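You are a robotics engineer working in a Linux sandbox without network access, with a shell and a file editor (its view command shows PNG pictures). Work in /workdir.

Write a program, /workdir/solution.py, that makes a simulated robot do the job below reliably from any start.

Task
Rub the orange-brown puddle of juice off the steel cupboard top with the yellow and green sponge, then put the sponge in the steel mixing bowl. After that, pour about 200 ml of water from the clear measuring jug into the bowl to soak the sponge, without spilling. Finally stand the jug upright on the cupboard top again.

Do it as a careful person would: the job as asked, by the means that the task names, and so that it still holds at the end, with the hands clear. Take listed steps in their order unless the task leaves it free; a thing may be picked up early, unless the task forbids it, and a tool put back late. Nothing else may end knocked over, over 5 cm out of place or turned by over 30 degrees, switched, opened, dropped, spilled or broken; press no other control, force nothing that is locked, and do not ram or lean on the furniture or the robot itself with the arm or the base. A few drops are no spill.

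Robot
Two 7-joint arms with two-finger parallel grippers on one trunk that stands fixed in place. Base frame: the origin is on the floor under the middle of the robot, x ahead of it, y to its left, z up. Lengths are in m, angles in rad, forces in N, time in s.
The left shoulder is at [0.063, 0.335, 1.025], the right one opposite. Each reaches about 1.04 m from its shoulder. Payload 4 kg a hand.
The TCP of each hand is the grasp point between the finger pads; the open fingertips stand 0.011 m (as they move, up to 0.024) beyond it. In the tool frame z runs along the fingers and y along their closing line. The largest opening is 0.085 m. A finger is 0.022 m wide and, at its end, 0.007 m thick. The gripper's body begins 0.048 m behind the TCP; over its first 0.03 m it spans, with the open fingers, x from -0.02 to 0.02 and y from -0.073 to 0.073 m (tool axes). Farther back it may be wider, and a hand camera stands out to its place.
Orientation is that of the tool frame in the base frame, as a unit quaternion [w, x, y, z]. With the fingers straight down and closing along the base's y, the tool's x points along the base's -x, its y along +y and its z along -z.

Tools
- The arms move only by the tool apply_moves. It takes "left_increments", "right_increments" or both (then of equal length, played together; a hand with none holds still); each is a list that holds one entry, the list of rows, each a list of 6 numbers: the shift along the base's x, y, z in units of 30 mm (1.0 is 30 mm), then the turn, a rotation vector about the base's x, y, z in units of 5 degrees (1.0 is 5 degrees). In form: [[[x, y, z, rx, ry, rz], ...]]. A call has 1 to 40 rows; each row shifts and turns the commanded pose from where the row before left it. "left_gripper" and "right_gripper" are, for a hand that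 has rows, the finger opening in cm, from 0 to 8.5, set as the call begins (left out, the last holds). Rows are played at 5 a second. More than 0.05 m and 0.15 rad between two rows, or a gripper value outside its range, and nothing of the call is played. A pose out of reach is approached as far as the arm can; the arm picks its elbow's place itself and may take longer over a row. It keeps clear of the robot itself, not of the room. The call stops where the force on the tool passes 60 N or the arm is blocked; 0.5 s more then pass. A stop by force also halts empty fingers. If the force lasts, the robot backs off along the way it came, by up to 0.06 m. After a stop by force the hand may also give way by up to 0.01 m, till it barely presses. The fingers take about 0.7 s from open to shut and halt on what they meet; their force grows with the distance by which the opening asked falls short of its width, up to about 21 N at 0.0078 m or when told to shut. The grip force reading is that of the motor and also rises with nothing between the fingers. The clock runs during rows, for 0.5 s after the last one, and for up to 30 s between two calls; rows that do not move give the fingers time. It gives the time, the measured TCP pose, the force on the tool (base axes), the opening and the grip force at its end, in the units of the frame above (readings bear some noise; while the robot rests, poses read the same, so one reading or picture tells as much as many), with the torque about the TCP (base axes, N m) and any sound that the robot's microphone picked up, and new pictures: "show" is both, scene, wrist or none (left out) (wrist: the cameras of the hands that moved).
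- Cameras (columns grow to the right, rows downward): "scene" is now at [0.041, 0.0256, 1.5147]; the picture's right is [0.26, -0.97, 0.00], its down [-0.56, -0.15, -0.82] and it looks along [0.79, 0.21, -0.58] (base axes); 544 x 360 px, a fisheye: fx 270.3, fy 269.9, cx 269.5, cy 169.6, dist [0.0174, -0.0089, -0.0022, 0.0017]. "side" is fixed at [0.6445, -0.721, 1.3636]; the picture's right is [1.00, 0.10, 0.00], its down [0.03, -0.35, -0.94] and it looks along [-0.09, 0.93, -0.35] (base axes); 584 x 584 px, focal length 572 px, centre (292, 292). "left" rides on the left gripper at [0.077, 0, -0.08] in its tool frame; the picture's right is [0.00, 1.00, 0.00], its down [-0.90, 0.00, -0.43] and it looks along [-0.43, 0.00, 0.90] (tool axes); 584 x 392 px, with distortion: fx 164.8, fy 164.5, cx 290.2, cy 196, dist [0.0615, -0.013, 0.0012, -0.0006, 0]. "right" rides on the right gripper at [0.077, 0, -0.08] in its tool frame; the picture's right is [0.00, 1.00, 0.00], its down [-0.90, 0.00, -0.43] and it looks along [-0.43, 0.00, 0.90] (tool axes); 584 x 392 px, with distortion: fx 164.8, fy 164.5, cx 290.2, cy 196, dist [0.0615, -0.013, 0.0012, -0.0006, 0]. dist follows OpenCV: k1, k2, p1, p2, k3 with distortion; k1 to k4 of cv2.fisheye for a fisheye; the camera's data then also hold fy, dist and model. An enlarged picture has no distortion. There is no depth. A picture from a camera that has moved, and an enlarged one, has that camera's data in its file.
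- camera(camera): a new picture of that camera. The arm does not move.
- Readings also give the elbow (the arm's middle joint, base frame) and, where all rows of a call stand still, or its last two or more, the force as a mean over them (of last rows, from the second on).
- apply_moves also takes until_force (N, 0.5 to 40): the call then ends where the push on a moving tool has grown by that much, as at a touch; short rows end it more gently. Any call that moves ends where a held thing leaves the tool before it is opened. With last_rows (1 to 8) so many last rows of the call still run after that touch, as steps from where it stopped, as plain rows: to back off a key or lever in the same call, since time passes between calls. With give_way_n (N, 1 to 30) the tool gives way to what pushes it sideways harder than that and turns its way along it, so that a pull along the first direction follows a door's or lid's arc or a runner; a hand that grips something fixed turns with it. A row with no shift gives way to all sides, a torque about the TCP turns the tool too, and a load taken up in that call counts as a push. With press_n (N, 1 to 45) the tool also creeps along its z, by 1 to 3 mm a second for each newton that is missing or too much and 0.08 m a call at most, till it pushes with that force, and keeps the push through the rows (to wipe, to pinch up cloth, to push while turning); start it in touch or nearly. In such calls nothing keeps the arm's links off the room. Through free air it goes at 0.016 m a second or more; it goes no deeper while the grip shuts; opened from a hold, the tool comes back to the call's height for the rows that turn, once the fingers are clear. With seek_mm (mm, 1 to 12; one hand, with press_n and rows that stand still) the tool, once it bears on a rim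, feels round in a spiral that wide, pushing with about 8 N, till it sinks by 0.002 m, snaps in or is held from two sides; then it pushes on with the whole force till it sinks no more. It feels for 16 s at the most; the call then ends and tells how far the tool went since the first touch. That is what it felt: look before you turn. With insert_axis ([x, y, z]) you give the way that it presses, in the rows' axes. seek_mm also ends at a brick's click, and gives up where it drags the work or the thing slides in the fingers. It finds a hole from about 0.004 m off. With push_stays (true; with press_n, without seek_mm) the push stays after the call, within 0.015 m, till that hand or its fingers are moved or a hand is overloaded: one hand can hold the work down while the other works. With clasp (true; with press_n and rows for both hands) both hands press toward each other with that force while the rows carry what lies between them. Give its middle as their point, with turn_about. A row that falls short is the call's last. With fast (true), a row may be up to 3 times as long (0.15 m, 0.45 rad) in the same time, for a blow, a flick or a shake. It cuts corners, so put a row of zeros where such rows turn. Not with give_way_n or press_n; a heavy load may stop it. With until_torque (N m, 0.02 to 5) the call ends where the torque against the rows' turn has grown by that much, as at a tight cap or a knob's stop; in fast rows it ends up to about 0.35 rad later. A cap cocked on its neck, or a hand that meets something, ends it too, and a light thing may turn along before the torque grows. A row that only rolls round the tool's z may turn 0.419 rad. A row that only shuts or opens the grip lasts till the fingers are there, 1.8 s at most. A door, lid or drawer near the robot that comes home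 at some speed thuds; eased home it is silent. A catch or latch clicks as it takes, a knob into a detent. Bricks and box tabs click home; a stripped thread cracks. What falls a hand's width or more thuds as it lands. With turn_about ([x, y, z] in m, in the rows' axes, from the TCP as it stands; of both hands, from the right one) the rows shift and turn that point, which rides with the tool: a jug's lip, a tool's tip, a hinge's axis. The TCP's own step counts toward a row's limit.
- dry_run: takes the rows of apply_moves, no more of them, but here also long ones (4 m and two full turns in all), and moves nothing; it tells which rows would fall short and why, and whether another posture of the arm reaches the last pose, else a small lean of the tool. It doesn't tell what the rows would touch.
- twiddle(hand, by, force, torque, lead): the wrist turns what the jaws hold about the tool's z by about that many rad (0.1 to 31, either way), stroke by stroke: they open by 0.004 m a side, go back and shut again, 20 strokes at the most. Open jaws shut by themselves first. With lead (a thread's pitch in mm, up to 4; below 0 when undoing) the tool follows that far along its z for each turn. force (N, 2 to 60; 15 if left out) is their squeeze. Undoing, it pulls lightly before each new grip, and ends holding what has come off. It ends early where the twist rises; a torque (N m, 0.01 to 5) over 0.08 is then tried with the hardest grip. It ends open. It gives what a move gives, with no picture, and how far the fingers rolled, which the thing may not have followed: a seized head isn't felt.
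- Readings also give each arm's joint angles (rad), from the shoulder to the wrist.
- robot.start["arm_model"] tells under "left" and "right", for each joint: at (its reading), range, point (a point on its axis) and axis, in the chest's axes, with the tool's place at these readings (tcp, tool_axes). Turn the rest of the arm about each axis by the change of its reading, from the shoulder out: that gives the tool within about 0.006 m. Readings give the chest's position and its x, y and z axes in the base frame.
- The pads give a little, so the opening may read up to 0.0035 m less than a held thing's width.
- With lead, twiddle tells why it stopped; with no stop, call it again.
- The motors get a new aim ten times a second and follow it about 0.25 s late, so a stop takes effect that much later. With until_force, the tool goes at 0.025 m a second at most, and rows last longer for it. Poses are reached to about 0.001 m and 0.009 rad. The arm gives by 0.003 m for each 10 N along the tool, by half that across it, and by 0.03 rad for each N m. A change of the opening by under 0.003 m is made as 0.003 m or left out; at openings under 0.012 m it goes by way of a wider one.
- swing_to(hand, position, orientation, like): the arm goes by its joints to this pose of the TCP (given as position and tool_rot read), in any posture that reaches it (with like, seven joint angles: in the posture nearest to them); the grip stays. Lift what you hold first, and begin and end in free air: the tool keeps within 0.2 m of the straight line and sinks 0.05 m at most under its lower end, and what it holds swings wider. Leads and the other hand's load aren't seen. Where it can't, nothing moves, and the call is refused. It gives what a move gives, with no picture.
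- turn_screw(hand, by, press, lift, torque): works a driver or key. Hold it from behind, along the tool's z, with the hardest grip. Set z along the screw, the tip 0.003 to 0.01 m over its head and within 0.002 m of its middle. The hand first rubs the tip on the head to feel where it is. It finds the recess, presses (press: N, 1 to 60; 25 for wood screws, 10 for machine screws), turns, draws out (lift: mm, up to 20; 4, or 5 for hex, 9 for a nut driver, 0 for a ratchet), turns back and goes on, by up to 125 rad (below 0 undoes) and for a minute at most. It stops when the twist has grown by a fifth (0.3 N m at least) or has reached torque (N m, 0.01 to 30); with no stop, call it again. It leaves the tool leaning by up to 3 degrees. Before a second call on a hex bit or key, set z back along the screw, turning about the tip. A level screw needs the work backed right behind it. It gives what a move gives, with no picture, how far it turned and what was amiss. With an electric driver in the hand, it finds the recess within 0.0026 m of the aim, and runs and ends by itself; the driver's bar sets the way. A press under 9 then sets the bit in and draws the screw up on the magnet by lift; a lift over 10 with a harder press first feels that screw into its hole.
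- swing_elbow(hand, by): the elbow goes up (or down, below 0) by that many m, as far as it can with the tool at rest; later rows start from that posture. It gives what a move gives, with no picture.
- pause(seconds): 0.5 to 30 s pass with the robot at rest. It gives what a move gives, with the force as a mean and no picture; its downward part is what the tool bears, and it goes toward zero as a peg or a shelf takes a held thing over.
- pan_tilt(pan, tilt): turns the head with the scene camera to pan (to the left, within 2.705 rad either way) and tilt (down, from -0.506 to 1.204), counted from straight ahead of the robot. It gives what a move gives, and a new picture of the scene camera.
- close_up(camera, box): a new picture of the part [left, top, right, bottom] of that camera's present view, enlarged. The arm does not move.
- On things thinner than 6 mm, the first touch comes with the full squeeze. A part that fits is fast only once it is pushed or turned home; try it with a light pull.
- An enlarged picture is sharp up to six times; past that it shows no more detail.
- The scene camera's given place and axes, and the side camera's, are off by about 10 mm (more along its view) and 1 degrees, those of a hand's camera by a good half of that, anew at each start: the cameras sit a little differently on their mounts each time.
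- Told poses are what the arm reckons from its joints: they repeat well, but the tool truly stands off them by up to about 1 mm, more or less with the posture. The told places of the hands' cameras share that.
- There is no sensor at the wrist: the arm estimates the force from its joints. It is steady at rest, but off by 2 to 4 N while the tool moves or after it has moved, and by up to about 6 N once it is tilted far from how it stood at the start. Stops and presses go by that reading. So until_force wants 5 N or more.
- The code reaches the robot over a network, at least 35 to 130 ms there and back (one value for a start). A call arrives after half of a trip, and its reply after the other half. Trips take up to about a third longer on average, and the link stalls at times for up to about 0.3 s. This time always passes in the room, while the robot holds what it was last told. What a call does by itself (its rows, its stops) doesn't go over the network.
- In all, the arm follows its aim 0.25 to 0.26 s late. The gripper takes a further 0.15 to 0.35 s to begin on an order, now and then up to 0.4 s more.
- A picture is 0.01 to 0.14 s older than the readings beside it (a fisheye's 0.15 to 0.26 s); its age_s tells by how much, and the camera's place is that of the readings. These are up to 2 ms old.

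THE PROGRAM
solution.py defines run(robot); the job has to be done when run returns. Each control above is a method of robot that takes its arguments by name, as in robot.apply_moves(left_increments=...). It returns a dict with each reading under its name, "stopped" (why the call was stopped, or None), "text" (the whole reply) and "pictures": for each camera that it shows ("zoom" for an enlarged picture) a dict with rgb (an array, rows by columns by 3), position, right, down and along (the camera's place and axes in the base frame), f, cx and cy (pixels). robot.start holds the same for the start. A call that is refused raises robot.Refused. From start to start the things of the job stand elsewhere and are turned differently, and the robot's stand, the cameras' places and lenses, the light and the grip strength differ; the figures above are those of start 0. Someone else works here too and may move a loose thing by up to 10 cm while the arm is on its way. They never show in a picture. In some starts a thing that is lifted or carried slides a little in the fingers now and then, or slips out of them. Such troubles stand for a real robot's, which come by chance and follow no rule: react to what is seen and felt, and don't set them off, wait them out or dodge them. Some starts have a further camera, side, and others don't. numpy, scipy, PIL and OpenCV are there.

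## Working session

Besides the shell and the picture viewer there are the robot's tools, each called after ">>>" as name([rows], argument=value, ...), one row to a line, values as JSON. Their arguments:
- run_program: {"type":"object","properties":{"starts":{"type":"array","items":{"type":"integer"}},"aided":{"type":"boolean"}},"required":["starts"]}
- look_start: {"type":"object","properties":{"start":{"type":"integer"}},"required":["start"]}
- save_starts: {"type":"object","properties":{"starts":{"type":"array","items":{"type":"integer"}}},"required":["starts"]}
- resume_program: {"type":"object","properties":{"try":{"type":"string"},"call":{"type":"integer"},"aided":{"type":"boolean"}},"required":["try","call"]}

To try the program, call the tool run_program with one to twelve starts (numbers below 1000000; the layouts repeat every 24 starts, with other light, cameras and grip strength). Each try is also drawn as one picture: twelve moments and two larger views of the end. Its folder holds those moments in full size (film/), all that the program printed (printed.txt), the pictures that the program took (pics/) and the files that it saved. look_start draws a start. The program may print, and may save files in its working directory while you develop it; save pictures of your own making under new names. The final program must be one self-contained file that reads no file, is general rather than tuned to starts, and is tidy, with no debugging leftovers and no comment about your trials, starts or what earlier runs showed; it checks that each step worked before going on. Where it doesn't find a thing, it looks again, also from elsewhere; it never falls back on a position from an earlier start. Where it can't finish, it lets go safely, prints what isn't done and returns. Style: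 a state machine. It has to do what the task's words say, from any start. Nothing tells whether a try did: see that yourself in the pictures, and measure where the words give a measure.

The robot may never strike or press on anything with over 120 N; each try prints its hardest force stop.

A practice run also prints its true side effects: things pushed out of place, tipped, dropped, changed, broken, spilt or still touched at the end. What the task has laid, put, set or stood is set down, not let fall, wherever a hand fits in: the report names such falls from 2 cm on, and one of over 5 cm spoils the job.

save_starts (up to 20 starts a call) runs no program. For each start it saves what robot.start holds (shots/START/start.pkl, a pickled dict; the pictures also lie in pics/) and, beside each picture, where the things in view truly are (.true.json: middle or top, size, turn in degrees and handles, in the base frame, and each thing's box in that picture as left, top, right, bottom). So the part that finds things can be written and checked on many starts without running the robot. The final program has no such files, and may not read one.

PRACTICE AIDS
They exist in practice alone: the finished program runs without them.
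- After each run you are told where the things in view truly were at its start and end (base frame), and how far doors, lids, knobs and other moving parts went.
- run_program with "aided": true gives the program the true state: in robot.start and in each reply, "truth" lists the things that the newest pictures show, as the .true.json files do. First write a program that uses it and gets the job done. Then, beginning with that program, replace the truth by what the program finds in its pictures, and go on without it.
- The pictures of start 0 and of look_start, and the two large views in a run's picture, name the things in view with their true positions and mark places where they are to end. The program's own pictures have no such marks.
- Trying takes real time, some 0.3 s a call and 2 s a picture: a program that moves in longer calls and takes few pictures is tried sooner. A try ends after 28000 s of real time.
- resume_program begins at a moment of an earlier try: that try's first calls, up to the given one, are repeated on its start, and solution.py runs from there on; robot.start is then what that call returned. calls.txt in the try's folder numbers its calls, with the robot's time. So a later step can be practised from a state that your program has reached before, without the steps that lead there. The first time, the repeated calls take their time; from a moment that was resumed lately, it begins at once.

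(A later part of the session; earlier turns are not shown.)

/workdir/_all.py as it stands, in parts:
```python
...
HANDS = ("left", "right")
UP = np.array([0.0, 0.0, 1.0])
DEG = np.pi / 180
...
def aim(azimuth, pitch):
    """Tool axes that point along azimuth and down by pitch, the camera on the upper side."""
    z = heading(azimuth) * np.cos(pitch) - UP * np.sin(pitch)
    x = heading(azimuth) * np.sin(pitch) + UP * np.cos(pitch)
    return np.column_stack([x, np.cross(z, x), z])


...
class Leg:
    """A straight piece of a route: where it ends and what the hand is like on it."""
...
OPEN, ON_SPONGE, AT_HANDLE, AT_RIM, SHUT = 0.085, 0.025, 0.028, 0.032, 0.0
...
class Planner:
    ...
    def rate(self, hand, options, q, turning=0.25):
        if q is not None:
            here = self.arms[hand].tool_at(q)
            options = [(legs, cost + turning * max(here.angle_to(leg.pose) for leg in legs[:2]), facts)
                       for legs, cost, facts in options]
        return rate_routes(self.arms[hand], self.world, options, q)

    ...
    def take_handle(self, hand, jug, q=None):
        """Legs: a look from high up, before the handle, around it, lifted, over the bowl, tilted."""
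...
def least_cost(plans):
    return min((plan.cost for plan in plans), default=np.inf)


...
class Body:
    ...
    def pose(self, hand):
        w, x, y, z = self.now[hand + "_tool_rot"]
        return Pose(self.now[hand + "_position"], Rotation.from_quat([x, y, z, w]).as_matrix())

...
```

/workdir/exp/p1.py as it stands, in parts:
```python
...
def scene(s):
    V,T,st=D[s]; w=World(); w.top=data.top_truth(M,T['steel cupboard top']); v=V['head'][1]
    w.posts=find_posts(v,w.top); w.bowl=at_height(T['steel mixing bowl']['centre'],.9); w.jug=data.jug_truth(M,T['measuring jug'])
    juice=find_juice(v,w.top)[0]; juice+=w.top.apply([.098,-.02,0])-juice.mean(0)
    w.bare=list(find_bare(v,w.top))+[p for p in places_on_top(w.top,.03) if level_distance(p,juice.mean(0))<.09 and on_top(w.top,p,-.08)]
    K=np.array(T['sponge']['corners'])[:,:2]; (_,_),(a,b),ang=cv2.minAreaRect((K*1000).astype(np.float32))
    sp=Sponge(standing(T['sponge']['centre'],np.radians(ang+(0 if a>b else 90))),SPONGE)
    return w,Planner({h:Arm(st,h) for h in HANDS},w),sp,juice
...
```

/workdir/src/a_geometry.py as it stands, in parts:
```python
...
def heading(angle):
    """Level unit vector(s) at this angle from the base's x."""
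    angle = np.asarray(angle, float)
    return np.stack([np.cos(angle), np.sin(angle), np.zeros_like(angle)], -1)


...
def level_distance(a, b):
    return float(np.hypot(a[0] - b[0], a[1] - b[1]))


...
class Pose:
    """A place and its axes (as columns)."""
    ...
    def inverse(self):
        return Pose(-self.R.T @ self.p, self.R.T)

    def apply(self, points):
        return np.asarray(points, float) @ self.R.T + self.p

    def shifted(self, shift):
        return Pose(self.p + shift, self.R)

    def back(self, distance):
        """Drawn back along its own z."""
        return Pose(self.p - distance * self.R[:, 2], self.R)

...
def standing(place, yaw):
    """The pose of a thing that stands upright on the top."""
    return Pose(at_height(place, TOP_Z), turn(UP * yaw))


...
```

```bash
cd /workdir && cat src/c_routes.py
```

```text
# ------------------------------------------------------------------ routes for the sponge and the jug
# A `hold` is the tool's pose in the frame of the thing that it holds.

OPEN, ON_SPONGE, AT_HANDLE, AT_RIM, SHUT = 0.085, 0.025, 0.028, 0.032, 0.0
OVER_ALL = 0.165                    # a load's foot so high over the top clears the bowl and the jug
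SPONGE_BULK = np.column_stack([grid([-0.027, 0.027], [-0.012, 0.012], [0.02]), np.full(4, 0.02)])
JUG_BULK = np.column_stack([np.vstack([circle(0.034, 0.018, 8), circle(0.038, 0.07, 8), circle(0.042, 0.126, 8),
                                       [[0.055, 0, 0.128], [-0.085, 0, 0.12], [-0.082, 0, 0.045]]]), np.full(27, 0.02)])
YAWS = np.arange(0, 360, 15) * DEG


def load_of(bulk, hold):
    """A held thing's spheres in the tool frame."""
    return np.column_stack([hold.inverse().apply(bulk[:, :3]), bulk[:, 3]])


def raised(pose, hold, height):
    """The tool's pose moved up or down till the held thing's foot is at that height over the top."""
    return pose.shifted(UP * (TOP_Z + height - (pose * hold.inverse()).p[2]))


class Planner:
    """Makes routes and rates them. Where q is given they begin at that posture, else at any."""

    def __init__(self, arms, world):
        self.arms, self.world = arms, world

    def rate(self, hand, options, q, turning=0.25):
        if q is not None:
            here = self.arms[hand].tool_at(q)
            options = [(legs, cost + turning * max(here.angle_to(leg.pose) for leg in legs[:2]), facts)
                       for legs, cost, facts in options]
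        return rate_routes(self.arms[hand], self.world, options, q)

    def outward(self, hand, point):
        return unit((point - self.arms[hand].shoulder) * [1, 1, 0])

    def overlook(self, hand, point):
        """A pose high over a point, for the hand's camera."""
        options = []
        for swerve, pitch, short in itertools.product(around(0, 60, 30) * DEG, (75 * DEG, 60 * DEG), (0.06, 0.14)):
            azimuth = bearing(self.outward(hand, point)) + swerve
            pose = Pose(at_height(point - short * heading(azimuth), TOP_Z + 0.26), aim(azimuth, pitch))
            options.append(([Leg(pose, OPEN, steps=1)], 2 * short - pitch + 0.2 * abs(swerve), {}))
        return self.rate(hand, options, None)

    def pick_sponge(self, hand, sponge, q=None):
        """Legs: a look from high up, just over the sponge, around it, lifted."""
        options = []
        for flip, lean, roll, skew in itertools.product((0, np.pi), around(0, 30, 10) * DEG,
                                                        around(0, 14, 7) * DEG, around(0, 15, 15) * DEG):
            hold = Pose(UP * max(0.029, sponge.size[2] - 0.04), aim(0, np.pi / 2 - lean))
            lying = standing(sponge.pose.p, sponge.pose.yaw + flip + skew)
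            grasp = lying * Pose(hold.p, turn([roll, 0, 0]) @ hold.R)
            if grasp.R[:, 2] @ self.outward(hand, grasp.p) < -0.05:
                continue
            near = grasp.back(0.03 + sponge.size[2])
            legs = [Leg(near.shifted(UP * 0.15 - 0.08 * self.outward(hand, grasp.p)), OPEN, steps=2),
                    Leg(near, OPEN), Leg(grasp, OPEN, ignore=["top"], steps=1),
                    Leg(grasp.shifted(UP * 0.04), ON_SPONGE, load_of(SPONGE_BULK, hold), ["top"], 1)]
            options.append((legs, 0.8 * abs(lean) + 3 * abs(roll) + 2.5 * abs(skew), dict(hold=hold)))
        return self.rate(hand, options, q, 3.0)

    def carry(self, hand, q, hold, load, goal, height):
        """Legs that lift a load to a height and bring it over the tool's goal."""
        here = self.arms[hand].tool_at(q)
        return [Leg(raised(here, hold, height), ON_SPONGE, load, ["top", "bowl floor"], 1),
                Leg(raised(goal, hold, height), ON_SPONGE, load, ["top"], 8)]

    def wipe(self, hand, q, hold, length, juice):
        """Legs: up, over the juice, down, then the corners of what the lanes cover."""
        load, options = load_of(SPONGE_BULK, hold), []
        for yaw, height in itertools.product(YAWS, (0.04, OVER_ALL)):
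            axes = standing([0, 0], yaw)
            local = axes.inverse().apply(juice)
            middle, half = (local.max(0) + local.min(0)) / 2, np.ptp(local, axis=0) / 2
            side, end = max(half[0] + 0.028 - length / 2, 0.005), half[1] + 0.03

            def at(u, v):
                return axes * Pose([middle[0] + u, middle[1] + v, 0]) * hold

            lanes = np.linspace(-side, side, int(np.ceil(2 * side / (length / 3))) + 1)
            strokes = [at(u, v) for u in lanes for v in (-end, end, -end)]
            legs = self.carry(hand, q, hold, load, strokes[0], height) \
                + [Leg(at(u * side, v * end), ON_SPONGE, load, ["top"], 2) for u, v in ((-1, -1), (-1, 1), (1, 1), (1, -1))]
            legs.append(Leg(strokes[-1].shifted(UP * 0.04), ON_SPONGE, load, ["top"], 1))
            options.append((legs, 3 * height, dict(strokes=strokes)))
        return self.rate(hand, options, q)

    def put_sponge(self, hand, q, hold, goals, height):
        """Legs: up, over the goal, down, opened, out again. A goal is the sponge's pose and its cost."""
        load, options = load_of(SPONGE_BULK, hold), []
        for goal, cost in goals:
            down = goal * hold
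            legs = self.carry(hand, q, hold, load, down, height) \
                + [Leg(down, ON_SPONGE, load, ["top", "bowl floor"]), Leg(down, OPEN, None, ["top", "bowl floor"], 1),
                   Leg(at_exit(down, self.outward(hand, down.p)), OPEN, None, ["top", "bowl floor"], 4)]
            options.append((legs, cost, dict(goal=goal)))
        return self.rate(hand, options, q)

    def stow(self, hand, q, hold):
        outward, goals = self.outward(hand, self.world.bowl), []
        for yaw, tip, shift in itertools.product(YAWS, (0, 10 * DEG, 20 * DEG), (0, 0.012)):
            place = self.world.bowl + shift * outward + UP * (0.006 + 0.035 * np.sin(tip))
            goals.append((Pose(place, turn(np.cross(outward, UP) * tip) @ turn(UP * yaw)), 2 * tip + 10 * shift))
        return self.put_sponge(hand, q, hold, goals, OVER_ALL)

    def relay(self, hand, q, hold, size):
        """The plan that lays the sponge down best for the other hand, or None."""
        places = [p for p in self.world.bare if level_distance(p, self.world.bowl) > BOWL_R + 0.1]
        places.sort(key=lambda p: max(level_distance(p, arm.shoulder) for arm in self.arms.values()))
        goals = [(standing(p, yaw), 0.03 * rank) for rank, p in enumerate(places[:12]) for yaw in YAWS[::2]]
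        plans = self.put_sponge(hand, q, hold, goals, 0.04)[:8]
        for plan in plans:
            taken = self.pick_sponge(other(hand), Sponge(plan.goal, size))[:3]
            plan.cost += min([pick.cost + least_cost(self.stow(pick.hand, pick.end, pick.hold))
                              for pick in taken], default=np.inf)
        return best_plan(plans)

    def fetch_sponge(self, hand, sponge, juice, q=None):
        """The best way to pick it up, counting the wiping (if there is juice) and the way to the bowl."""
        plans = self.pick_sponge(hand, sponge, q)[:14 if q is None else 4]
        for plan in plans:
            end = plan.end
            if juice is not None:
                wiping = best_plan(self.wipe(hand, end, plan.hold, sponge.size[0], juice))
                plan.cost += min(wiping.cost, 2 * RELAY_COST) if wiping else 2 * RELAY_COST
                end = wiping.end if wiping else end
            plan.cost += min(least_cost(self.stow(hand, end, plan.hold)), RELAY_COST)
        return best_plan(plans)

    def pouring(self, hold, azimuth, tilt):
        """The tool's pose with the jug tilted toward azimuth, its lip over the bowl and its foot over the rim."""
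        axes = turn(UP * azimuth) @ turn([0, tilt, 0])
        height = BOWL_H + 0.028 + max(JUG_H * np.cos(tilt) - 0.021 * np.sin(tilt), 0.03)
        lip = self.world.bowl - 0.03 * heading(azimuth) + UP * height
        return Pose(lip - axes @ JUG_LIP, axes) * hold

    def pour_legs(self, hold, azimuth, load):
        return [Leg(self.pouring(hold, azimuth, tilt * DEG), 0.01, load, ["jug"], steps)
                for tilt, steps in ((0, 8), (25, 2), (45, 2), (68, 2))]

    def take_handle(self, hand, jug, q=None):
        """Legs: a look from high up, before the handle, around it, lifted, over the bowl, tilted."""
        options = []
        for side, pitch in itertools.product((-1, 1), (22 * DEG, 30 * DEG, 37 * DEG)):
            hold = Pose([-0.096, 0, 0.105], turn([0, -0.0365, 0]) @ aim(side * np.pi / 2, pitch)).back(0.008)
            grasp, load = jug * hold, load_of(JUG_BULK, hold)
            legs = [Leg(grasp.back(0.12).shifted(UP * 0.085), AT_HANDLE, steps=2),
                    Leg(grasp.back(0.07), AT_HANDLE, ignore=["jug"]), Leg(grasp, AT_HANDLE, ignore=["jug"], steps=1),
                    Leg(grasp.shifted(UP * OVER_ALL), 0.01, load, ["jug"], 2)]
            if self.rate(hand, [(legs, 0, {})], q):
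                options += [(legs + self.pour_legs(hold, azimuth, load),
                             3 * abs(pitch - 30 * DEG) + 0.3 * abs(wrap(azimuth - jug.yaw)), dict(hold=hold))
                            for azimuth in YAWS]
        return self.rate(hand, options, q, 3.0)

    def pour(self, hand, q, hold):
        """Legs: up, over the bowl, tilted."""
        load, here = load_of(JUG_BULK, hold), self.arms[hand].tool_at(q)
        up = Leg(raised(here, hold, OVER_ALL), 0.01, load, ["jug", "top"], 1)
        return self.rate(hand, [([up] + self.pour_legs(hold, azimuth, load), 0, dict(azimuth=azimuth))
                                for azimuth in YAWS], q, 0.3)

    def stand_jug(self, hand, q, hold, home):
        """Legs: up, over a free place at or near `home`, down, drawn back, up."""
        load, options = load_of(JUG_BULK, hold), []
        places = sorted(self.world.bare, key=lambda p: level_distance(p, home.p))
        for place, yaw in itertools.product([home.p] + places[:60:3], around(0, 90, 30) * DEG):
            goal = standing(place, home.yaw + yaw)
            down = goal * hold
            legs = [Leg(raised(self.arms[hand].tool_at(q), hold, OVER_ALL), 0.01, load, ["jug", "top"], 1),
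                    Leg(down.shifted(UP * OVER_ALL), 0.01, load, ["jug"], 8), Leg(down, 0.01, load, ["jug", "top"]),
                    Leg(down.back(0.07), AT_HANDLE, ignore=["jug"], steps=1),
                    Leg(down.back(0.12).shifted(UP * 0.085), AT_HANDLE, ignore=["jug"], steps=2)]
            options.append((legs, 40 * level_distance(place, home.p) + 3 * abs(yaw), dict(goal=goal)))
        return self.rate(hand, options, q, 0.0)

    def shift_jug(self, hand, jug, goals, q=None):
        """Legs: a look from high up, over the rim, around it, turned to a goal (pose and cost), out again."""
        options = []
        for where, side, pitch in itertools.product(np.array([65, 85, 105, 125, 140, 220, 235, 255, 275, 295]) * DEG,
                                                    (-1, 1), (45 * DEG, 60 * DEG)):
            hold = Pose(heading(where) * 0.0575 + UP * 0.129, aim(where + side * np.pi / 2, pitch))
            pinch, load = jug * hold, load_of(JUG_BULK, hold)
            legs = [Leg(pinch.back(0.09).shifted(UP * 0.06), AT_RIM, steps=2),
                    Leg(pinch.shifted(UP * 0.055), AT_RIM, ignore=["jug"]), Leg(pinch, AT_RIM, ignore=["jug"], steps=1)]
            if not self.rate(hand, [(legs, 0, {})], q):
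                continue
            for goal, cost in goals:
                way = [standing(jug.p + share * (goal.p - jug.p), jug.yaw + share * wrap(goal.yaw - jug.yaw)) * hold
                       for share in np.linspace(0, 1, 7)[1:]]
                out = [Leg(way[-1].shifted(UP * 0.055), AT_RIM, ignore=["jug"], steps=1),
                       Leg(way[-1].back(0.09).shifted(UP * 0.06), AT_RIM, ignore=["jug"], steps=1)]
                options.append((legs + [Leg(pose, 0.005, load, ["jug", "top"], 1) for pose in way] + out,
                                cost + 0.5 * (60 * DEG - pitch), dict(hold=hold, goal=(goal, cost))))
        return self.rate(hand, options, q, 3.0)

    def handy_poses(self, jug):
        """Poses near the jug's in which a hand can take its handle, each with its cost."""
        goals, present = [], self.world.jug
        inward = -self.world.top.R[:, 0]
        for pull, yaw in itertools.product((0, 0.045), around(0, 120, 20) * DEG):
            self.world.jug = goal = standing(jug.p + pull * inward, jug.yaw + yaw)
            cost = min(least_cost(self.take_handle(hand, goal)) for hand in HANDS)
            if cost < np.inf:
                goals.append((goal, cost + 0.4 * abs(yaw) + 12 * pull))
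        self.world.jug = present
        return sorted(goals, key=lambda goal: goal[1])[:10]


RELAY_COST = 4.0


def at_exit(pose, outward):
    """A pose well over this one and nearer to the shoulder."""
    return Pose(at_height(pose.p - 0.03 * outward, TOP_Z + 0.2), pose.R)


def other(hand):
    return HANDS[hand == HANDS[0]]


def least_cost(plans):
    return min((plan.cost for plan in plans), default=np.inf)


def best_plan(plans):
    return min((plan for plan in plans if plan and plan.cost < np.inf), key=lambda plan: plan.cost, default=None)


def brim_tilt(volume):
    """The tilt at which the jug holds just so much water."""
    z = np.linspace(JUG_FLOOR, JUG_H, 140)
    radius = np.polyval(JUG_INSIDE, z)

    def held(tilt):
        u = np.clip((BRIM_X - (JUG_H - z) / np.tan(tilt)) / radius, -1, 1)
        return 1e6 * np.mean(radius ** 2 * (np.arccos(u) - u * np.sqrt(1 - u * u))) * (JUG_H - JUG_FLOOR)

    return brentq(lambda tilt: held(tilt) - np.clip(volume, 20, 1100), 1 * DEG, 89 * DEG)


BRIM_X = 0.064
```

```bash
cd /workdir && cat src/d_driver.py; cat build.py data.py lib.py exp/p1.py exp/survey.py
```

```text
# ------------------------------------------------------------------ driving the robot

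class Setback(Exception):
    """A step did not go as planned."""


class Body:
    """The robot's controls in metres and poses. Every move is checked for arrival."""

    def __init__(self, robot, world):
        self.robot, self.world, self.now = robot, world, robot.start
        self.arms = {hand: Arm(robot.start, hand) for hand in HANDS}
        self.camera_fix = {}

    def call(self, control, **arguments):
        try:
            reply = getattr(self.robot, control)(**arguments)
        except self.robot.Refused as refusal:
            raise Setback(f"{control} was refused ({refusal})") from refusal
        if "left_position" in reply:
            self.now = reply
        return reply

    def pose(self, hand):
        w, x, y, z = self.now[hand + "_tool_rot"]
        return Pose(self.now[hand + "_position"], Rotation.from_quat([x, y, z, w]).as_matrix())

    def joints(self, hand):
        return np.array(self.now[hand + "_joint angles"], float)

    def width(self, hand):
        return self.now[hand + "_width"]

    def rows(self, hand, poses, step, spin):
        rows, here = [], self.pose(hand)
        for pose in poses:
            shift, rotation = pose.p - here.p, turn_of(pose.R @ here.R.T)
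            count = max(1, int(np.ceil(max(np.linalg.norm(shift) / step, np.linalg.norm(rotation) / spin))))
            rows += [np.concatenate([shift / 0.03, rotation / (5 * DEG)]) / count] * count
            here = pose
        return [row.tolist() for row in rows]

    def play(self, hand, rows, opening=None, **options):
        """Plays rows; returns why they were stopped, or None."""
        if opening is not None:
            options[hand + "_gripper"] = round(opening * 100, 2)
        for i in range(0, len(rows), 40):
            stopped = self.call("apply_moves", **{hand + "_increments": [rows[i:i + 40]]}, **options)["stopped"]
            if stopped:
                return stopped
        return None

    def is_at(self, hand, pose, within=0.008):
        here = self.pose(hand)
        return np.linalg.norm(here.p - pose.p) < within and np.linalg.norm(turn_of(pose.R @ here.R.T)) < 4 * DEG

    def move(self, hand, poses, step=0.035, spin=0.12, opening=None, rest=0, within=0.008, **options):
        """Goes straight through the poses, by `step` m and `spin` rad a row at the most."""
        stopped = self.play(hand, self.rows(hand, poses, step, spin) + [[0.0] * 6] * rest, opening, **options)
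        if stopped:
            raise Setback(f"the {hand} hand was stopped ({stopped})")
        if not self.is_at(hand, poses[-1], within):
            raise Setback(f"the {hand} hand fell short")

    def feel_down(self, hand, pose, force):
        """Goes slowly toward the pose; tells whether it touched something on the way."""
        return bool(self.play(hand, self.rows(hand, [pose], 0.003, 0.02), until_force=force))

    def grip(self, hand, opening):
        self.play(hand, [[0.0] * 6] * 7, opening)

    def can_follow(self, hand, poses):
        """The robot's own word on a route from where the hand is."""
        reply = self.call("dry_run", **{hand + "_increments": [self.rows(hand, poses, 1.0, 1.0)]})
        return "fall short" not in reply["text"]

    def swing(self, hand, q):
        """Goes by the joints to the posture q, in pieces that keep the tool near its arc."""
        arm, begin = self.arms[hand], self.joints(hand)
        if np.abs(q - begin).max() < 0.03:
            return
        count = int(np.ceil((np.abs(q - begin) / SWING_PIECE).max()))
        for like in np.linspace(begin, q, count + 1)[1:]:
            pose = arm.tool_at(like)
            x, y, z, w = Rotation.from_matrix(pose.R).as_quat().tolist()
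            stopped = self.call("swing_to", hand=hand, position=pose.p.tolist(), orientation=[w, x, y, z],
                                like=like.tolist())["stopped"]
            if stopped or not self.is_at(hand, pose, 0.02):
                raise Setback(f"the {hand} arm's swing did not arrive ({stopped})")

    def park(self, hand):
        self.swing(hand, PARKED[hand] * self.arms[hand].sign)

    def view_of(self, picture, camera):
        view = View(picture, camera, self.camera_fix.get(camera))
        for hand, arm in self.arms.items():
            spheres = hand_spheres(self.width(hand))
            if hand == camera:
                spheres = spheres[(spheres[:, 2] > -0.09) & (spheres[:, 0] < 0.05)]
                view.hide(self.pose(hand).apply(spheres[:, :3]), spheres[:, 3] + 0.002)
            else:
                centres, radii = arm.spheres(self.joints(hand)[None], spheres, 10)
                view.hide(centres[0], radii + 0.008)
        return view

    def look(self, camera):
        return self.view_of(self.call("camera", camera=camera)["pictures"][camera], camera)

    def look_at(self, point):
        """Turns the head to a point and takes its picture."""
        line = point - HEAD
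        return self.turn_head(bearing(line), np.arctan2(-line[2], np.hypot(line[0], line[1])))

    def turn_head(self, pan, tilt):
        reply = self.call("pan_tilt", pan=float(np.clip(pan, -2.7, 2.7)), tilt=float(np.clip(tilt, -0.5, 1.2)))
        return self.view_of(reply["pictures"]["scene"], "scene")

    def enlarge(self, view, points):
        """A close-up of the part of the camera's present view that holds the points."""
        pixels = view.project(points)
        middle = (pixels.min(0) + pixels.max(0)) / 2
        half = np.maximum(np.ptp(pixels, axis=0) / 2, 20)
        box = np.clip([middle - half, middle + half], 0, [view.width, view.height]).astype(int)
        if np.diff(box, axis=0).min() < 20:
            raise Setback("the thing is out of the camera's view")
        reply = self.call("close_up", camera=view.camera, box=box.ravel().tolist())
        return self.view_of(reply["pictures"]["zoom"], view.camera)


HEAD = np.array([0.0, 0.0, 1.53])
SWING_PIECE = np.array([1.2, 0.8, 1.5, 0.8, 2.5, 1.2, 7.0])
PARKED = {"left": [2.0, 0.05, 0, 1.2, 0, 1.89, 0], "right": [-2.0, 0.05, 0, 1.2, 0, 1.89, 0]}
import sys,glob
parts=sorted(glob.glob('/workdir/src/*.py'))
extra=[a for a in sys.argv[1:]]
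open('/workdir/solution.py','w').write(''.join(open(p).read() for p in parts+extra))
print(parts+extra)
import pickle,glob,sys,importlib,types,numpy as np
def mod(*extra):
    src=''.join(open(p).read() for p in sorted(glob.glob('/workdir/src/*.py'))+list(extra))
    open('/workdir/_all.py','w').write(src)
    sys.modules.pop('_all',None)
    return importlib.import_module('_all')
class Fake:
    def __init__(s,start): s.start=start
def survey(M):
    out={}
    for f in sorted(glob.glob('/workdir/runs/01[234]_start*/data.pkl')):
        s=int(f.split('start')[1].split('/')[0]); d=pickle.load(open(f,'rb'))
        b=M.Body(Fake(d['start']),None); V={}
        for tag,pic,now in d['views']:
            b.now=now; V.setdefault(tag,[]).append(b.view_of(pic,'scene'))
        out[s]=(V,d['truth'],d['start'])
    return dict(sorted(out.items()))
def jug_truth(M,t):
    a=np.radians(t['yaw']); return M.standing(np.array(t['handles'][0])-0.0945*M.heading(a), a+np.pi)
def top_truth(M,t):
    c=np.array(t['top']); n=M.heading(np.radians(t['yaw']+90)); n*=np.sign(n@c)
    return M.standing(c-n*0.288,M.bearing(n))
import numpy as np, cv2, json, pickle, glob
from scipy.spatial.transform import Rotation as Rot
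def loadpic(p):
    d=json.load(open(p[:-4]+'.json'))
    d={k:(np.array(v,float) if isinstance(v,list) else v) for k,v in d.items()}
    d['rgb']=cv2.imread(p)[:,:,::-1].copy()
    return d
def project(c,P):
    P=np.asarray(P,float)
    q=P-c['position']
    x,y,z=q@c['right'],q@c['down'],q@c['along']
    m=c.get('model')
    if m=='fisheye':
        r=np.hypot(x,y); th=np.arctan2(r,z); k=c['dist']
        td=th*(1+k[0]*th**2+k[1]*th**4+k[2]*th**6+k[3]*th**8)
        s=td/np.maximum(r,1e-9); u,v=x*s,y*s
    else:
        u,v=x/z,y/z
        if m=='radial':
            k1,k2,p1,p2,k3=c['dist']; r2=u*u+v*v; s=1+k1*r2+k2*r2**2+k3*r2**3
            u,v=u*s+2*p1*u*v+p2*(r2+2*u*u), v*s+p1*(r2+2*v*v)+2*p2*u*v
    return np.stack([c['cx']+c['f']*u,c['cy']+c.get('fy',c['f'])*v],-1)
def ray(c,uv):
    uv=np.asarray(uv,float)
    u=(uv[...,0]-c['cx'])/c['f']; v=(uv[...,1]-c['cy'])/c.get('fy',c['f'])
    m=c.get('model')
    if m=='fisheye':
        td=np.hypot(u,v); th=td.copy(); k=c['dist']
        for _ in range(8): th=td/(1+k[0]*th**2+k[1]*th**4+k[2]*th**6+k[3]*th**8)
        s=np.sin(th)/np.maximum(td,1e-9); x,y,z=u*s,v*s,np.cos(th)
    else:
        x,y=u.copy(),v.copy()
        if m=='radial':
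            k1,k2,p1,p2,k3=c['dist']
            for _ in range(12):
                r2=x*x+y*y; s=1+k1*r2+k2*r2**2+k3*r2**3
                x,y=(u-2*p1*x*y-p2*(r2+2*x*x))/s,(v-p1*(r2+2*y*y)-2*p2*x*y)/s
        z=np.ones_like(x)
    d=x[...,None]*c['right']+y[...,None]*c['down']+z[...,None]*c['along']
    return d/np.linalg.norm(d,axis=-1,keepdims=True)
def onplane(c,uv,z):
    d=ray(c,uv); t=(z-c['position'][2])/d[...,2]
    return c['position']+d*t[...,None]
def truth(s):
    T={}
    for f in glob.glob(f'/workdir/shots/{s%24}/pics/*.true.json'):
        for t in json.load(open(f))['things']: T[t['name']]=t
    return T
def start(s): return pickle.load(open(f'/workdir/shots/{s}/start.pkl','rb'))
import sys,time; sys.path.insert(0,'/workdir')
import data,cv2,numpy as np,lib,pickle
M=data.mod(); D=data.survey(M)
from _all import *
np.set_printoptions(precision=2,suppress=True,linewidth=200)
def scene(s):
    V,T,st=D[s]; w=World(); w.top=data.top_truth(M,T['steel cupboard top']); v=V['head'][1]
    w.posts=find_posts(v,w.top); w.bowl=at_height(T['steel mixing bowl']['centre'],.9); w.jug=data.jug_truth(M,T['measuring jug'])
    juice=find_juice(v,w.top)[0]; juice+=w.top.apply([.098,-.02,0])-juice.mean(0)
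    w.bare=list(find_bare(v,w.top))+[p for p in places_on_top(w.top,.03) if level_distance(p,juice.mean(0))<.09 and on_top(w.top,p,-.08)]
    K=np.array(T['sponge']['corners'])[:,:2]; (_,_),(a,b),ang=cv2.minAreaRect((K*1000).astype(np.float32))
    sp=Sponge(standing(T['sponge']['centre'],np.radians(ang+(0 if a>b else 90))),SPONGE)
    return w,Planner({h:Arm(st,h) for h in HANDS},w),sp,juice
if __name__=='__main__':
  for s in [int(a) for a in sys.argv[1:]] or D:
    w,P,sp,juice=scene(s); t0=time.time()
    p=best_plan([P.fetch_sponge(h,sp,juice) for h in HANDS]); t1=time.time(); out=[s,len(w.posts)]
    if p:
        wp=best_plan(P.wipe(p.hand,p.end,p.hold,.09,juice)); end=wp.end if wp else p.end; so=best_plan(P.stow(p.hand,end,p.hold))
        out+=[p.hand,round(p.cost,1),'lean',round(np.pi-p.poses[2].tilt,2),'wipe',wp and round(wp.cost,1),'stow',so and round(so.cost,1)]
        if not so or so.cost>RELAY_COST: r=P.relay(p.hand,end,p.hold,SPONGE); out+=['relay',r and (round(r.cost,1),r.goal.p[:2])]
    else: out+=['NO PICK']
    t2=time.time(); j=best_plan([best_plan(P.take_handle(h,w.jug)) for h in HANDS]); out+=['| jug',j and (j.hand,round(j.cost,1))]
    if not j or j.cost>3:
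        G=P.handy_poses(w.jug); t=best_plan([best_plan(P.shift_jug(h,w.jug,G)) for h in HANDS]); out+=['turn',len(G),t and (t.hand,round(t.cost,1),round(wrap(t.goal[0].yaw-w.jug.yaw)/DEG),round(level_distance(t.goal[0].p,w.jug.p),2))]
    print(*[str(o).replace('np.float64','') for o in out],np.diff([t0,t1,t2,time.time()]).round(0))

def jug_truth(t):
    a=np.radians(t['yaw']); return standing(np.array(t['handles'][0])-0.0945*heading(a), a+np.pi)
def run(robot):
    import pickle
    w=World(); b=Body(robot,w); T={t['name']:t for t in robot.start['truth']}
    pan=robot.start['head pan, tilt'][0]
    for h in HANDS:
        b.park(h)
    out={'start':{k:v for k,v in robot.start.items() if k!='pictures'},'views':[]}
    def keep(v,tag):
        out['views'].append((tag,dict(last),{k:x for k,x in b.now.items() if k not in('pictures','text')}))
    last={}
    call=b.call
    def spy(c,**k):
        r=call(c,**k)
        for p in r.get('pictures',{}).values(): last.clear(); last.update(p)
        for t in r.get('truth',[]): T[t['name']]=t
        return r
    b.call=spy
    v=b.turn_head(pan,0.7); keep(v,'first')
    top=T['steel cupboard top']; c=np.array(top['top']); n=heading(np.radians(top['yaw']+90)); n*=np.sign(n@c); l=np.cross(UP,n)
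    foot=c-l*(c@l)
    for s in (-0.3,0,0.3):
        P=foot+l*s+n*0.05
        v=b.look_at(P); keep(v,'head')
        z=b.enlarge(v,np.array([P+l*i*0.25+n*j*0.22+UP*k*0.15 for i in(-1,1) for j in(-1,1) for k in(0,1)])); keep(z,'tile')
    J=jug_truth(T['measuring jug']); v=b.look_at(J.p+UP*0.07); keep(v,'headjug')
    z=b.enlarge(v,J.p+np.vstack([circle(0.125,0,12),circle(0.125,0.15,12)])); keep(z,'jug')
    out['truth']=T
    pickle.dump(out,open('data.pkl','wb')); print(b.now['time_s'])
```

View /workdir/start0/pics/000_side.png

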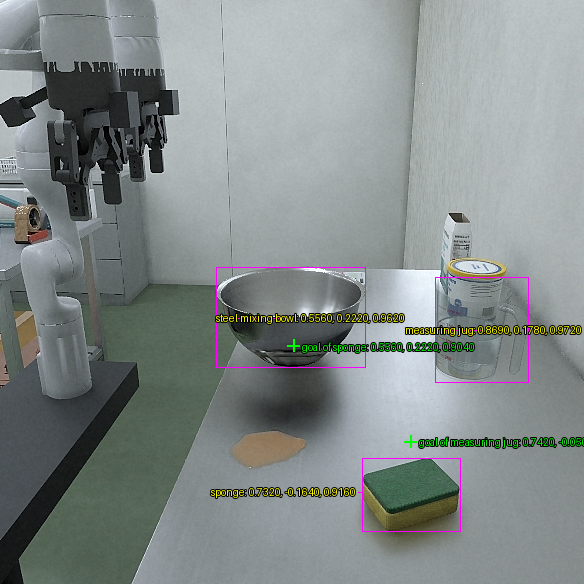

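```bash
cd /workdir && ls runs | head -60 && cat > exp/lay.py <<'EOF'
import sys; sys.path.insert(0,'/workdir'); sys.path.insert(0,'/workdir/exp')
from p1 import *
for s in D:
    w,P,sp,juice=scene(s)
    L=w.top.inverse()
    print(s,'top',w.top.p[:2],round(w.top.yaw/DEG),'jug',w.jug.p[:2],round(w.jug.yaw/DEG),'loc',L.apply(w.jug.p)[:2],'bowl',w.bowl[:2],'sponge',sp.pose.p[:2],round(sp.pose.yaw/DEG),'d_jb',round(level_distance(w.jug.p,w.bowl),2))
EOF
python exp/lay.py
```

```text
003_start20
004_start20
005_start20
006_start10
007_start10
008_start10
009_start10
010_start0
010_start22
010_start23
011_start0
011_start1
011_start10
011_start16
011_start2
011_start3
011_start4
011_start5
011_start6
011_start7
011_start8
011_start9
012_start9
013_start0
013_start1
013_start10
013_start11
013_start16
013_start2
013_start3
013_start4
013_start5
013_start6
013_start7
013_start8
014_start12
014_start13
014_start14
014_start15
014_start17
014_start18
014_start19
014_start20
014_start21
014_start22
014_start23
014_start33
0 top [ 0.45 -0.05] 0 jug [0.86 0.19] 130 loc [0.41 0.24] bowl [0.56 0.22] sponge [ 0.73 -0.16] 26 d_jb 0.31
1 top [ 0.45 -0.05] 0 jug [0.95 0.11] -26 loc [0.5  0.16] bowl [0.64 0.26] sponge [ 0.7  -0.27] 153 d_jb 0.34
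2 top [ 0.5 -0.1] 0 jug [ 0.96 -0.13] 99 loc [ 0.46 -0.03] bowl [0.67 0.15] sponge [ 0.53 -0.47] 86 d_jb 0.41
3 top [ 0.45 -0.1 ] 0 jug [ 0.95 -0.17] -153 loc [ 0.5  -0.07] bowl [0.56 0.21] sponge [ 0.55 -0.47] 151 d_jb 0.54
4 top [ 0.5 -0.1] 0 jug [ 0.81 -0.12] -24 loc [ 0.3  -0.02] bowl [0.65 0.29] sponge [ 0.7  -0.34] 30 d_jb 0.44
5 top [ 0.45 -0.05] 0 jug [0.85 0.02] -68 loc [0.4  0.07] bowl [0.6  0.27] sponge [ 0.79 -0.24] 163 d_jb 0.36
6 top [ 0.45 -0.05] 0 jug [ 0.77 -0.14] 82 loc [ 0.32 -0.09] bowl [0.65 0.31] sponge [ 0.49 -0.22] 124 d_jb 0.47
7 top [ 0.45 -0.05] 0 jug [ 0.89 -0.21] -25 loc [ 0.44 -0.16] bowl [0.58 0.26] sponge [ 0.61 -0.32] 68 d_jb 0.56
8 top [0.5 0. ] 0 jug [ 0.85 -0.01] -41 loc [ 0.35 -0.01] bowl [0.63 0.38] sponge [ 0.78 -0.2 ] 153 d_jb 0.45
9 top [0.43 0.29] 45 jug [0.83 0.58] -81 loc [ 0.5  -0.07] bowl [0.24 0.68] sponge [0.82 0.36] 71 d_jb 0.6
10 top [0.45 0.  ] 0 jug [ 0.71 -0.12] 118 loc [ 0.26 -0.12] bowl [0.62 0.41] sponge [ 0.55 -0.25] 17 d_jb 0.54
11 top [ 0.45 -0.1 ] 0 jug [ 0.88 -0.23] 43 loc [ 0.42 -0.13] bowl [0.7  0.28] sponge [ 0.53 -0.41] 140 d_jb 0.54
12 top [0.5 0. ] 0 jug [ 0.93 -0.07] 130 loc [ 0.43 -0.07] bowl [0.7  0.34] sponge [ 0.56 -0.3 ] 119 d_jb 0.47
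13 top [ 0.5  -0.05] 0 jug [ 0.94 -0.26] 14 loc [ 0.44 -0.21] bowl [0.63 0.19] sponge [ 0.66 -0.2 ] 22 d_jb 0.55
14 top [0.45 0.  ] 0 jug [ 0.96 -0.02] 79 loc [ 0.51 -0.02] bowl [0.59 0.35] sponge [ 0.8  -0.23] 157 d_jb 0.53
15 top [ 0.45 -0.05] 0 jug [ 0.91 -0.1 ] -59 loc [ 0.45 -0.05] bowl [0.59 0.27] sponge [ 0.53 -0.3 ] 45 d_jb 0.49
16 top [ 0.32 -0.39] -45 jug [ 0.64 -0.81] -41 loc [ 0.52 -0.07] bowl [ 0.71 -0.21] sponge [ 0.47 -0.59] 68 d_jb 0.6
17 top [ 0.45 -0.1 ] 0 jug [ 0.71 -0.12] 132 loc [ 0.25 -0.02] bowl [0.63 0.32] sponge [ 0.78 -0.31] 8 d_jb 0.45
18 top [ 0.45 -0.1 ] 0 jug [ 0.94 -0.1 ] 0 loc [ 0.48 -0.  ] bowl [0.57 0.16] sponge [ 0.71 -0.11] 27 d_jb 0.45
20 top [0.45 0.  ] 0 jug [0.87 0.03] -15 loc [0.42 0.03] bowl [0.68 0.3 ] sponge [0.66 0.04] 85 d_jb 0.33
21 top [ 0.45 -0.05] 0 jug [ 0.92 -0.07] 136 loc [ 0.47 -0.02] bowl [0.58 0.2 ] sponge [ 0.74 -0.24] 93 d_jb 0.44
22 top [ 0.45 -0.05] 0 jug [ 0.86 -0.08] -123 loc [ 0.41 -0.03] bowl [0.59 0.31] sponge [0.7  0.01] 102 d_jb 0.48
23 top [ 0.45 -0.05] 0 jug [ 0.83 -0.05] -94 loc [0.37 0.  ] bowl [0.67 0.27] sponge [ 0.57 -0.24] 90 d_jb 0.36
33 top [0.43 0.29] 45 jug [0.83 0.58] -81 loc [ 0.5  -0.07] bowl [0.24 0.68] sponge [0.82 0.36] 71 d_jb 0.6
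```

```bash
cd /workdir && cat > exp/p2.py <<'EOF'
import sys; sys.path.insert(0,'/workdir'); sys.path.insert(0,'/workdir/exp')
from p1 import *
for s in [int(a) for a in sys.argv[1:]]:
    w,P,sp,juice=scene(s); jug=w.jug
    print('start',s,jug.p,round(jug.yaw/DEG),[(p[0].round(2),round(p[2],2)) for p in w.posts])
    # which goal poses are handy
    for pull in (0,0.045,0.09,0.14):
        row=[]
        for yaw in np.arange(-180,180,20)*DEG:
            w.jug=g=standing(jug.p+pull*-w.top.R[:,0],yaw+w.top.yaw)
            c=[least_cost(P.take_handle(h,g)) for h in HANDS]
            row.append('%d:%s'%(round(yaw/DEG),'/'.join('-' if x==np.inf else '%.1f'%x for x in c)) if min(c)<np.inf else '')
        print(' pull',pull,' '.join(r for r in row if r))
    w.jug=jug
    for hand in HANDS:
      for pitch in (25,35,45,60):
        ok=[]
        for where in np.arange(0,360,15):
          for side in (-1,1):
            hold = Pose(heading(where*DEG) * 0.0575 + UP * 0.129, aim(where*DEG + side * np.pi / 2, pitch*DEG))
            pinch=jug*hold
            legs = [Leg(pinch.back(0.09).shifted(UP * 0.06), AT_RIM, steps=2),
                    Leg(pinch.shifted(UP * 0.055), AT_RIM, ignore=["jug"]), Leg(pinch, AT_RIM, ignore=["jug"], steps=1)]
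            if P.rate(hand,[(legs,0,{})],None): ok.append((int(where),side))
        print(' ',hand,pitch,ok)
EOF
python exp/p2.py 1 3 12 18
```

```text
start 1 [0.95 0.11 0.9 ] -26 [(array([0.93, 0.4 , 1.  ]), np.float64(1.06)), (array([ 0.93, -0.84,  1.04]), np.float64(1.07))]
 pull 0 -100:1.1/- -80:1.5/- -60:1.2/- 40:1.6/- 60:0.3/- 80:1.5/-
 pull 0.045 -120:1.5/- -100:1.1/- -60:1.5/- -40:-/2.7 40:1.4/- 60:0.6/- 80:0.3/1.2 100:-/0.8 120:-/1.9
 pull 0.09 -120:1.5/- -20:-/1.4 60:0.6/- 80:0.3/0.6 100:0.7/0.2 120:-/0.7
 pull 0.14 -140:2.9/- 0:-/1.5 60:0.8/- 80:0.7/0.3 100:0.3/0.2 120:-/0.3 140:-/0.7
  left 25 [(90, -1), (105, -1), (120, -1), (135, -1), (240, 1), (255, 1), (270, 1), (285, 1), (300, 1)]
  left 35 [(105, -1), (120, -1), (135, -1), (255, 1), (270, 1), (285, 1)]
  left 45 []
  left 60 []
  right 25 []
  right 35 []
  right 45 []
  right 60 []
start 3 [ 0.95 -0.17  0.9 ] -153 [(array([0.93, 0.26, 0.99]), np.float64(1.04)), (array([ 0.93, -0.88,  1.09]), np.float64(1.12))]
 pull 0 -80:-/0.5 -60:-/0.4 -40:-/0.3 60:-/0.4 80:-/0.2 100:-/0.5
 pull 0.045 -100:1.3/1.0 -80:-/0.3 -60:-/0.4 -40:-/0.2 -20:-/0.7 40:2.0/1.1 60:-/0.4 80:-/0.2 100:-/0.5 120:-/0.7
 pull 0.09 -100:0.7/0.5 -80:1.3/0.6 -60:-/0.7 -40:-/0.2 -20:-/0.2 20:1.2/- 40:0.9/0.5 60:-/0.4 80:-/0.7 100:-/0.5 120:-/0.4
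 pull 0.14 -140:1.3/- -120:0.6/1.8 -100:0.4/0.5 -80:0.6/0.7 -60:-/0.7 -40:-/0.2 -20:-/0.2 0:-/3.4 20:0.9/- 40:0.8/0.5 60:0.6/0.4 80:-/0.7 100:-/0.8 120:-/0.4 140:-/0.7
  left 25 []
  left 35 []
  left 45 []
  left 60 []
  right 25 [(30, 1), (45, 1), (60, 1), (75, 1), (90, 1), (240, -1), (255, -1), (270, -1), (285, -1), (300, -1)]
  right 35 [(45, 1), (60, 1), (75, 1), (240, -1), (255, -1), (270, -1), (285, -1)]
  right 45 []
  right 60 []
start 12 [ 0.93 -0.07  0.9 ] 130 [(array([0.98, 0.47, 0.97]), np.float64(1.03)), (array([ 0.98, -0.77,  1.1 ]), np.float64(1.14)), (array([0.98, 0.66, 1.07]), np.float64(1.08)), (array([0.98, 0.72, 0.95]), np.float64(0.96))]
 pull 0 -80:1.0/0.9 -60:-/1.3 -40:-/0.7 -20:-/1.5 40:0.7/- 60:0.8/0.9 80:-/0.9 100:-/0.7 120:-/0.9
 pull 0.045 -120:1.1/- -100:0.3/- -80:0.4/1.1 -60:-/1.1 -40:-/0.7 -20:-/0.7 20:0.9/- 40:0.2/- 60:0.4/0.9 80:-/1.0 100:-/0.7 120:-/0.6
 pull 0.09 -140:1.8/- -120:0.4/- -100:0.3/1.0 -80:0.3/1.1 -60:0.8/0.8 -40:-/0.9 -20:-/0.7 20:0.3/- 40:0.2/1.3 60:0.3/0.9 80:0.7/1.2 100:-/0.7 120:-/0.7 140:-/1.1
 pull 0.14 -140:0.6/- -120:0.4/- -100:0.6/1.0 -80:0.3/1.3 -60:0.2/0.8 -40:-/1.1 -20:-/0.7 0:0.5/0.8 20:0.3/- 40:0.7/1.0 60:0.3/1.0 80:0.3/1.4 100:-/0.7 120:-/0.9 140:-/0.7
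  left 25 [(90, 1), (105, 1), (120, 1), (285, -1), (300, -1), (315, -1), (330, -1)]
  left 35 []
  left 45 []
  left 60 []
  right 25 [(0, -1), (15, -1), (120, 1), (135, 1), (150, 1), (165, 1), (180, 1), (315, -1), (330, -1), (345, -1)]
  right 35 [(0, -1), (15, -1), (120, 1), (135, 1), (150, 1), (165, 1), (330, -1), (345, -1)]
  right 45 []
  right 60 []
start 18 [ 0.94 -0.1   0.9 ] 0 [(array([0.93, 0.33, 0.99]), np.float64(1.04)), (array([ 0.93, -0.86,  1.09]), np.float64(1.13))]
 pull 0 -80:-/0.7 -60:-/0.4 -40:-/0.2 40:1.2/- 60:-/0.7 80:-/0.2 100:-/0.5 120:-/1.2
 pull 0.045 -100:0.6/1.8 -80:0.9/0.3 -60:-/0.4 -40:-/0.2 -20:-/0.3 20:1.2/- 40:0.7/- 60:1.9/0.4 80:-/0.2 100:-/0.5 120:-/0.5
 pull 0.09 -120:2.4/- -100:0.4/0.9 -80:0.5/0.3 -60:-/0.7 -40:-/0.2 -20:-/0.2 20:0.7/- 40:0.6/0.8 60:0.4/0.4 80:1.9/0.3 100:-/0.5 120:-/0.4 140:-/1.7
 pull 0.14 -140:0.7/- -120:0.8/- -100:0.8/0.9 -80:0.5/0.7 -60:1.2/0.7 -40:-/0.3 -20:-/0.2 0:1.8/0.4 20:0.8/- 40:0.7/0.5 60:0.6/0.4 80:0.7/0.5 100:-/0.5 120:-/0.4 140:-/0.3
  left 25 [(60, -1), (75, -1), (90, -1), (225, 1), (240, 1)]
  left 35 []
  left 45 []
  left 60 []
  right 25 [(90, -1), (105, -1), (120, -1), (135, -1), (150, -1), (240, 1), (255, 1), (270, 1), (285, 1), (300, 1)]
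  right 35 [(90, -1), (105, -1), (120, -1), (135, -1), (255, 1), (270, 1), (285, 1), (300, 1)]
  right 45 []
  right 60 []
```

```bash
cd /workdir && cat exp/e1.py exp/e4.py; cat mont.py; ls runs/010_start0 runs/010_start0/pics | head -40; sed -n 1,12p runs/010_start0/calls.txt | cut -c1-200
```

```text
def run(robot):
    b=Bot(robot); T={t['name']:t for t in robot.start['truth']}
    J=T['measuring jug']; a=np.radians(J['yaw']); h=hdir(a); H=np.array(J['handles'][0]); ax=H-0.095*h; ax[2]=0.9
    side=robot.start['pictures']['side']
    hand='right'
    p,R=b.pose(hand)
    R1=aim(a+np.pi,np.radians(35))
    G=ax+0.088*h+UP*0.105
    pre=G-R1[:,2]*0.13
    swing(b,hand,pre+UP*0.1,R1); b.rep(hand,'above'); print(pre+UP*0.1)
    r=b.go(hand,[(pre,R1)],show='wrist'); b.rep(hand,'pre'); print(pre)
    b.zoom(hand,r['pictures'][hand],ax+UP*0.07+h*0.02,0.11)
    b.go(hand,[(G,R1)],v=0.015,grip=5,show='wrist'); b.rep(hand,'at'); b.jug()
    b.grip(hand,0); b.rep(hand,'gripped'); b.jug()
    b.zoom('side',side,ax+UP*0.09+h*0.04,0.16); b.jug()
    b.go(hand,[(G+UP*0.04,None)],v=0.005); b.rep(hand,'lifted')
    b.zoom('side',side,ax+UP*0.09+h*0.04,0.16); b.jug()
    b.call('pause',seconds=5); b.rep(hand,'wait')
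    b.zoom('side',side,ax+UP*0.09+h*0.04,0.16); b.jug()
def run(robot):
    b=Bot(robot); b.truth={t['name']:t for t in robot.start['truth']}
    side=robot.start['pictures']['side']; hand='right'; sc=robot.start['pictures']['scene']
    hsv=cv2.cvtColor(sc['rgb'],cv2.COLOR_RGB2HSV); m=(hsv[...,0]>7)&(hsv[...,0]<21)&(hsv[...,1]>70)&(hsv[...,2]>110)
    n,l,st,ce=cv2.connectedComponentsWithStats(m.astype(np.uint8)); i=1+np.argmax(st[1:,4]); P=onplane(sc,ce[i],0.9); print('puddle',P)
    S=b.truth['sponge']; c=np.array(S['centre']); K=np.array(S['corners'])[:,:2]; (_,_),(w,h),ang=cv2.minAreaRect((K*1000).astype(np.float32))
    a=np.radians(ang+(0 if w>h else 90)); L=hdir(a); L*=np.sign(L[0]); print(w,h,np.degrees(a))
    R1=frame(-UP,-L); G=np.r_[c[:2],0.928]
    swing(b,hand,np.array([0.55,-0.2,1.15]),R1)
    b.go(hand,[(G+UP*0.09,R1)],show='wrist'); b.go(hand,[(G,R1)],v=0.02); b.rep(hand,'at')
    g={0:0,22:4.8,23:4.0}[CASE(c)]; F={0:8,22:5,23:12}[CASE(c)]
    b.grip(hand,g); b.rep(hand,'grip'); b.zoom('side',side,G,0.08)
    b.go(hand,[(G+UP*0.05,R1)],v=0.02,show='wrist'); b.rep(hand,'lift'); print(b.truth['sponge'])
    R2=frame(-UP,[-1,0,0]); A=P+[0,-0.09,0.028]
    b.go(hand,[(A+UP*0.05,R2),(A+UP*0.008,R2)],v=0.02,hold=3); b.rep(hand,'over')
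    b.grip(hand,g,n=10,press_n=F); b.rep(hand,'press'); b.zoom('side',side,P,0.13); print(b.truth['sponge'])
    z=b.pose(hand)[0][2]
    b.go(hand,[(np.r_[P[0],P[1]+0.09,z],R2)],v=0.012,press_n=F); b.rep(hand,'stroke'); b.zoom('side',side,P,0.13); print(b.truth['sponge'])
    z=b.pose(hand)[0][2]
    b.go(hand,[(np.r_[P[0],P[1]-0.09,z],R2)],v=0.012,press_n=F); b.rep(hand,'stroke'); b.zoom('side',side,P,0.13); print(b.truth['sponge'])
    z=b.pose(hand)[0][2]
    b.go(hand,[(np.r_[P[0]+0.02,P[1]-0.07,z],R2),(np.r_[P[0]+0.02,P[1]+0.07,z],R2),(np.r_[P[0]-0.02,P[1]+0.07,z],R2),(np.r_[P[0]-0.02,P[1]-0.09,z],R2)],v=0.012,press_n=F); b.rep(hand,'stroke'); b.zoom('side',side,P,0.13); print(b.truth['sponge'])
    Q=b.pose(hand)[0]+UP*0.1
    for i in range(4):
        b.go(hand,[(Q-UP*0.03,R2),(Q,R2)],v=0.005); b.call('pause',seconds=1.5); b.rep(hand,'up')
        b.go(hand,[(Q+UP*0.03,R2),(Q,R2)],v=0.005); b.call('pause',seconds=1.5); b.rep(hand,'down')
def CASE(c): return 0 if abs(c[0]-0.732)<.003 else 22 if abs(c[0]-0.698)<.003 else 23
import sys,cv2,numpy as np
def mont(files,out,cols=3,scale=1.0,labels=None):
    ims=[cv2.imread(f) if isinstance(f,str) else f for f in files]
    h=max(i.shape[0] for i in ims);w=max(i.shape[1] for i in ims)
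    rows=(len(ims)+cols-1)//cols
    M=np.zeros((rows*h,cols*w,3),np.uint8)
    for k,i in enumerate(ims):
        i=i.copy()
        if labels: cv2.putText(i,str(labels[k]),(5,20),0,0.6,(0,0,255),2)
        M[k//cols*h:k//cols*h+i.shape[0],k%cols*w:k%cols*w+i.shape[1]]=i
    if scale!=1: M=cv2.resize(M,None,fx=scale,fy=scale,interpolation=cv2.INTER_AREA if scale<1 else cv2.INTER_CUBIC)
    cv2.imwrite(out,M)
if __name__=='__main__':
    mont(sys.argv[3:],sys.argv[1],int(sys.argv[2]),labels=[f.split('/')[-1][:-4] for f in sys.argv[3:]])
runs/010_start0:
calls.txt
film
film.png
pics
printed.txt
solution.py

runs/010_start0/pics:
000_left.json
000_left.png
000_right.json
000_right.png
000_scene.json
000_scene.png
000_side.json
000_side.png
003_right.json
003_right.png
007_zoom.json
007_zoom.png
008_right.json
008_right.png
012_zoom.json
012_zoom.png
015_zoom.json
015_zoom.png
017_zoom.json
017_zoom.png
020_zoom.json
020_zoom.png
1 16.6 s swing_to
2 18.7 s apply_moves
3 20.6 s apply_moves
4 24.4 s apply_moves
5 24.4 s close_up
6 25.9 s apply_moves
7 30.0 s apply_moves
8 32.6 s apply_moves
9 32.6 s close_up
10 36.0 s apply_moves
11 36.1 s close_up
12 39.4 s apply_moves
```

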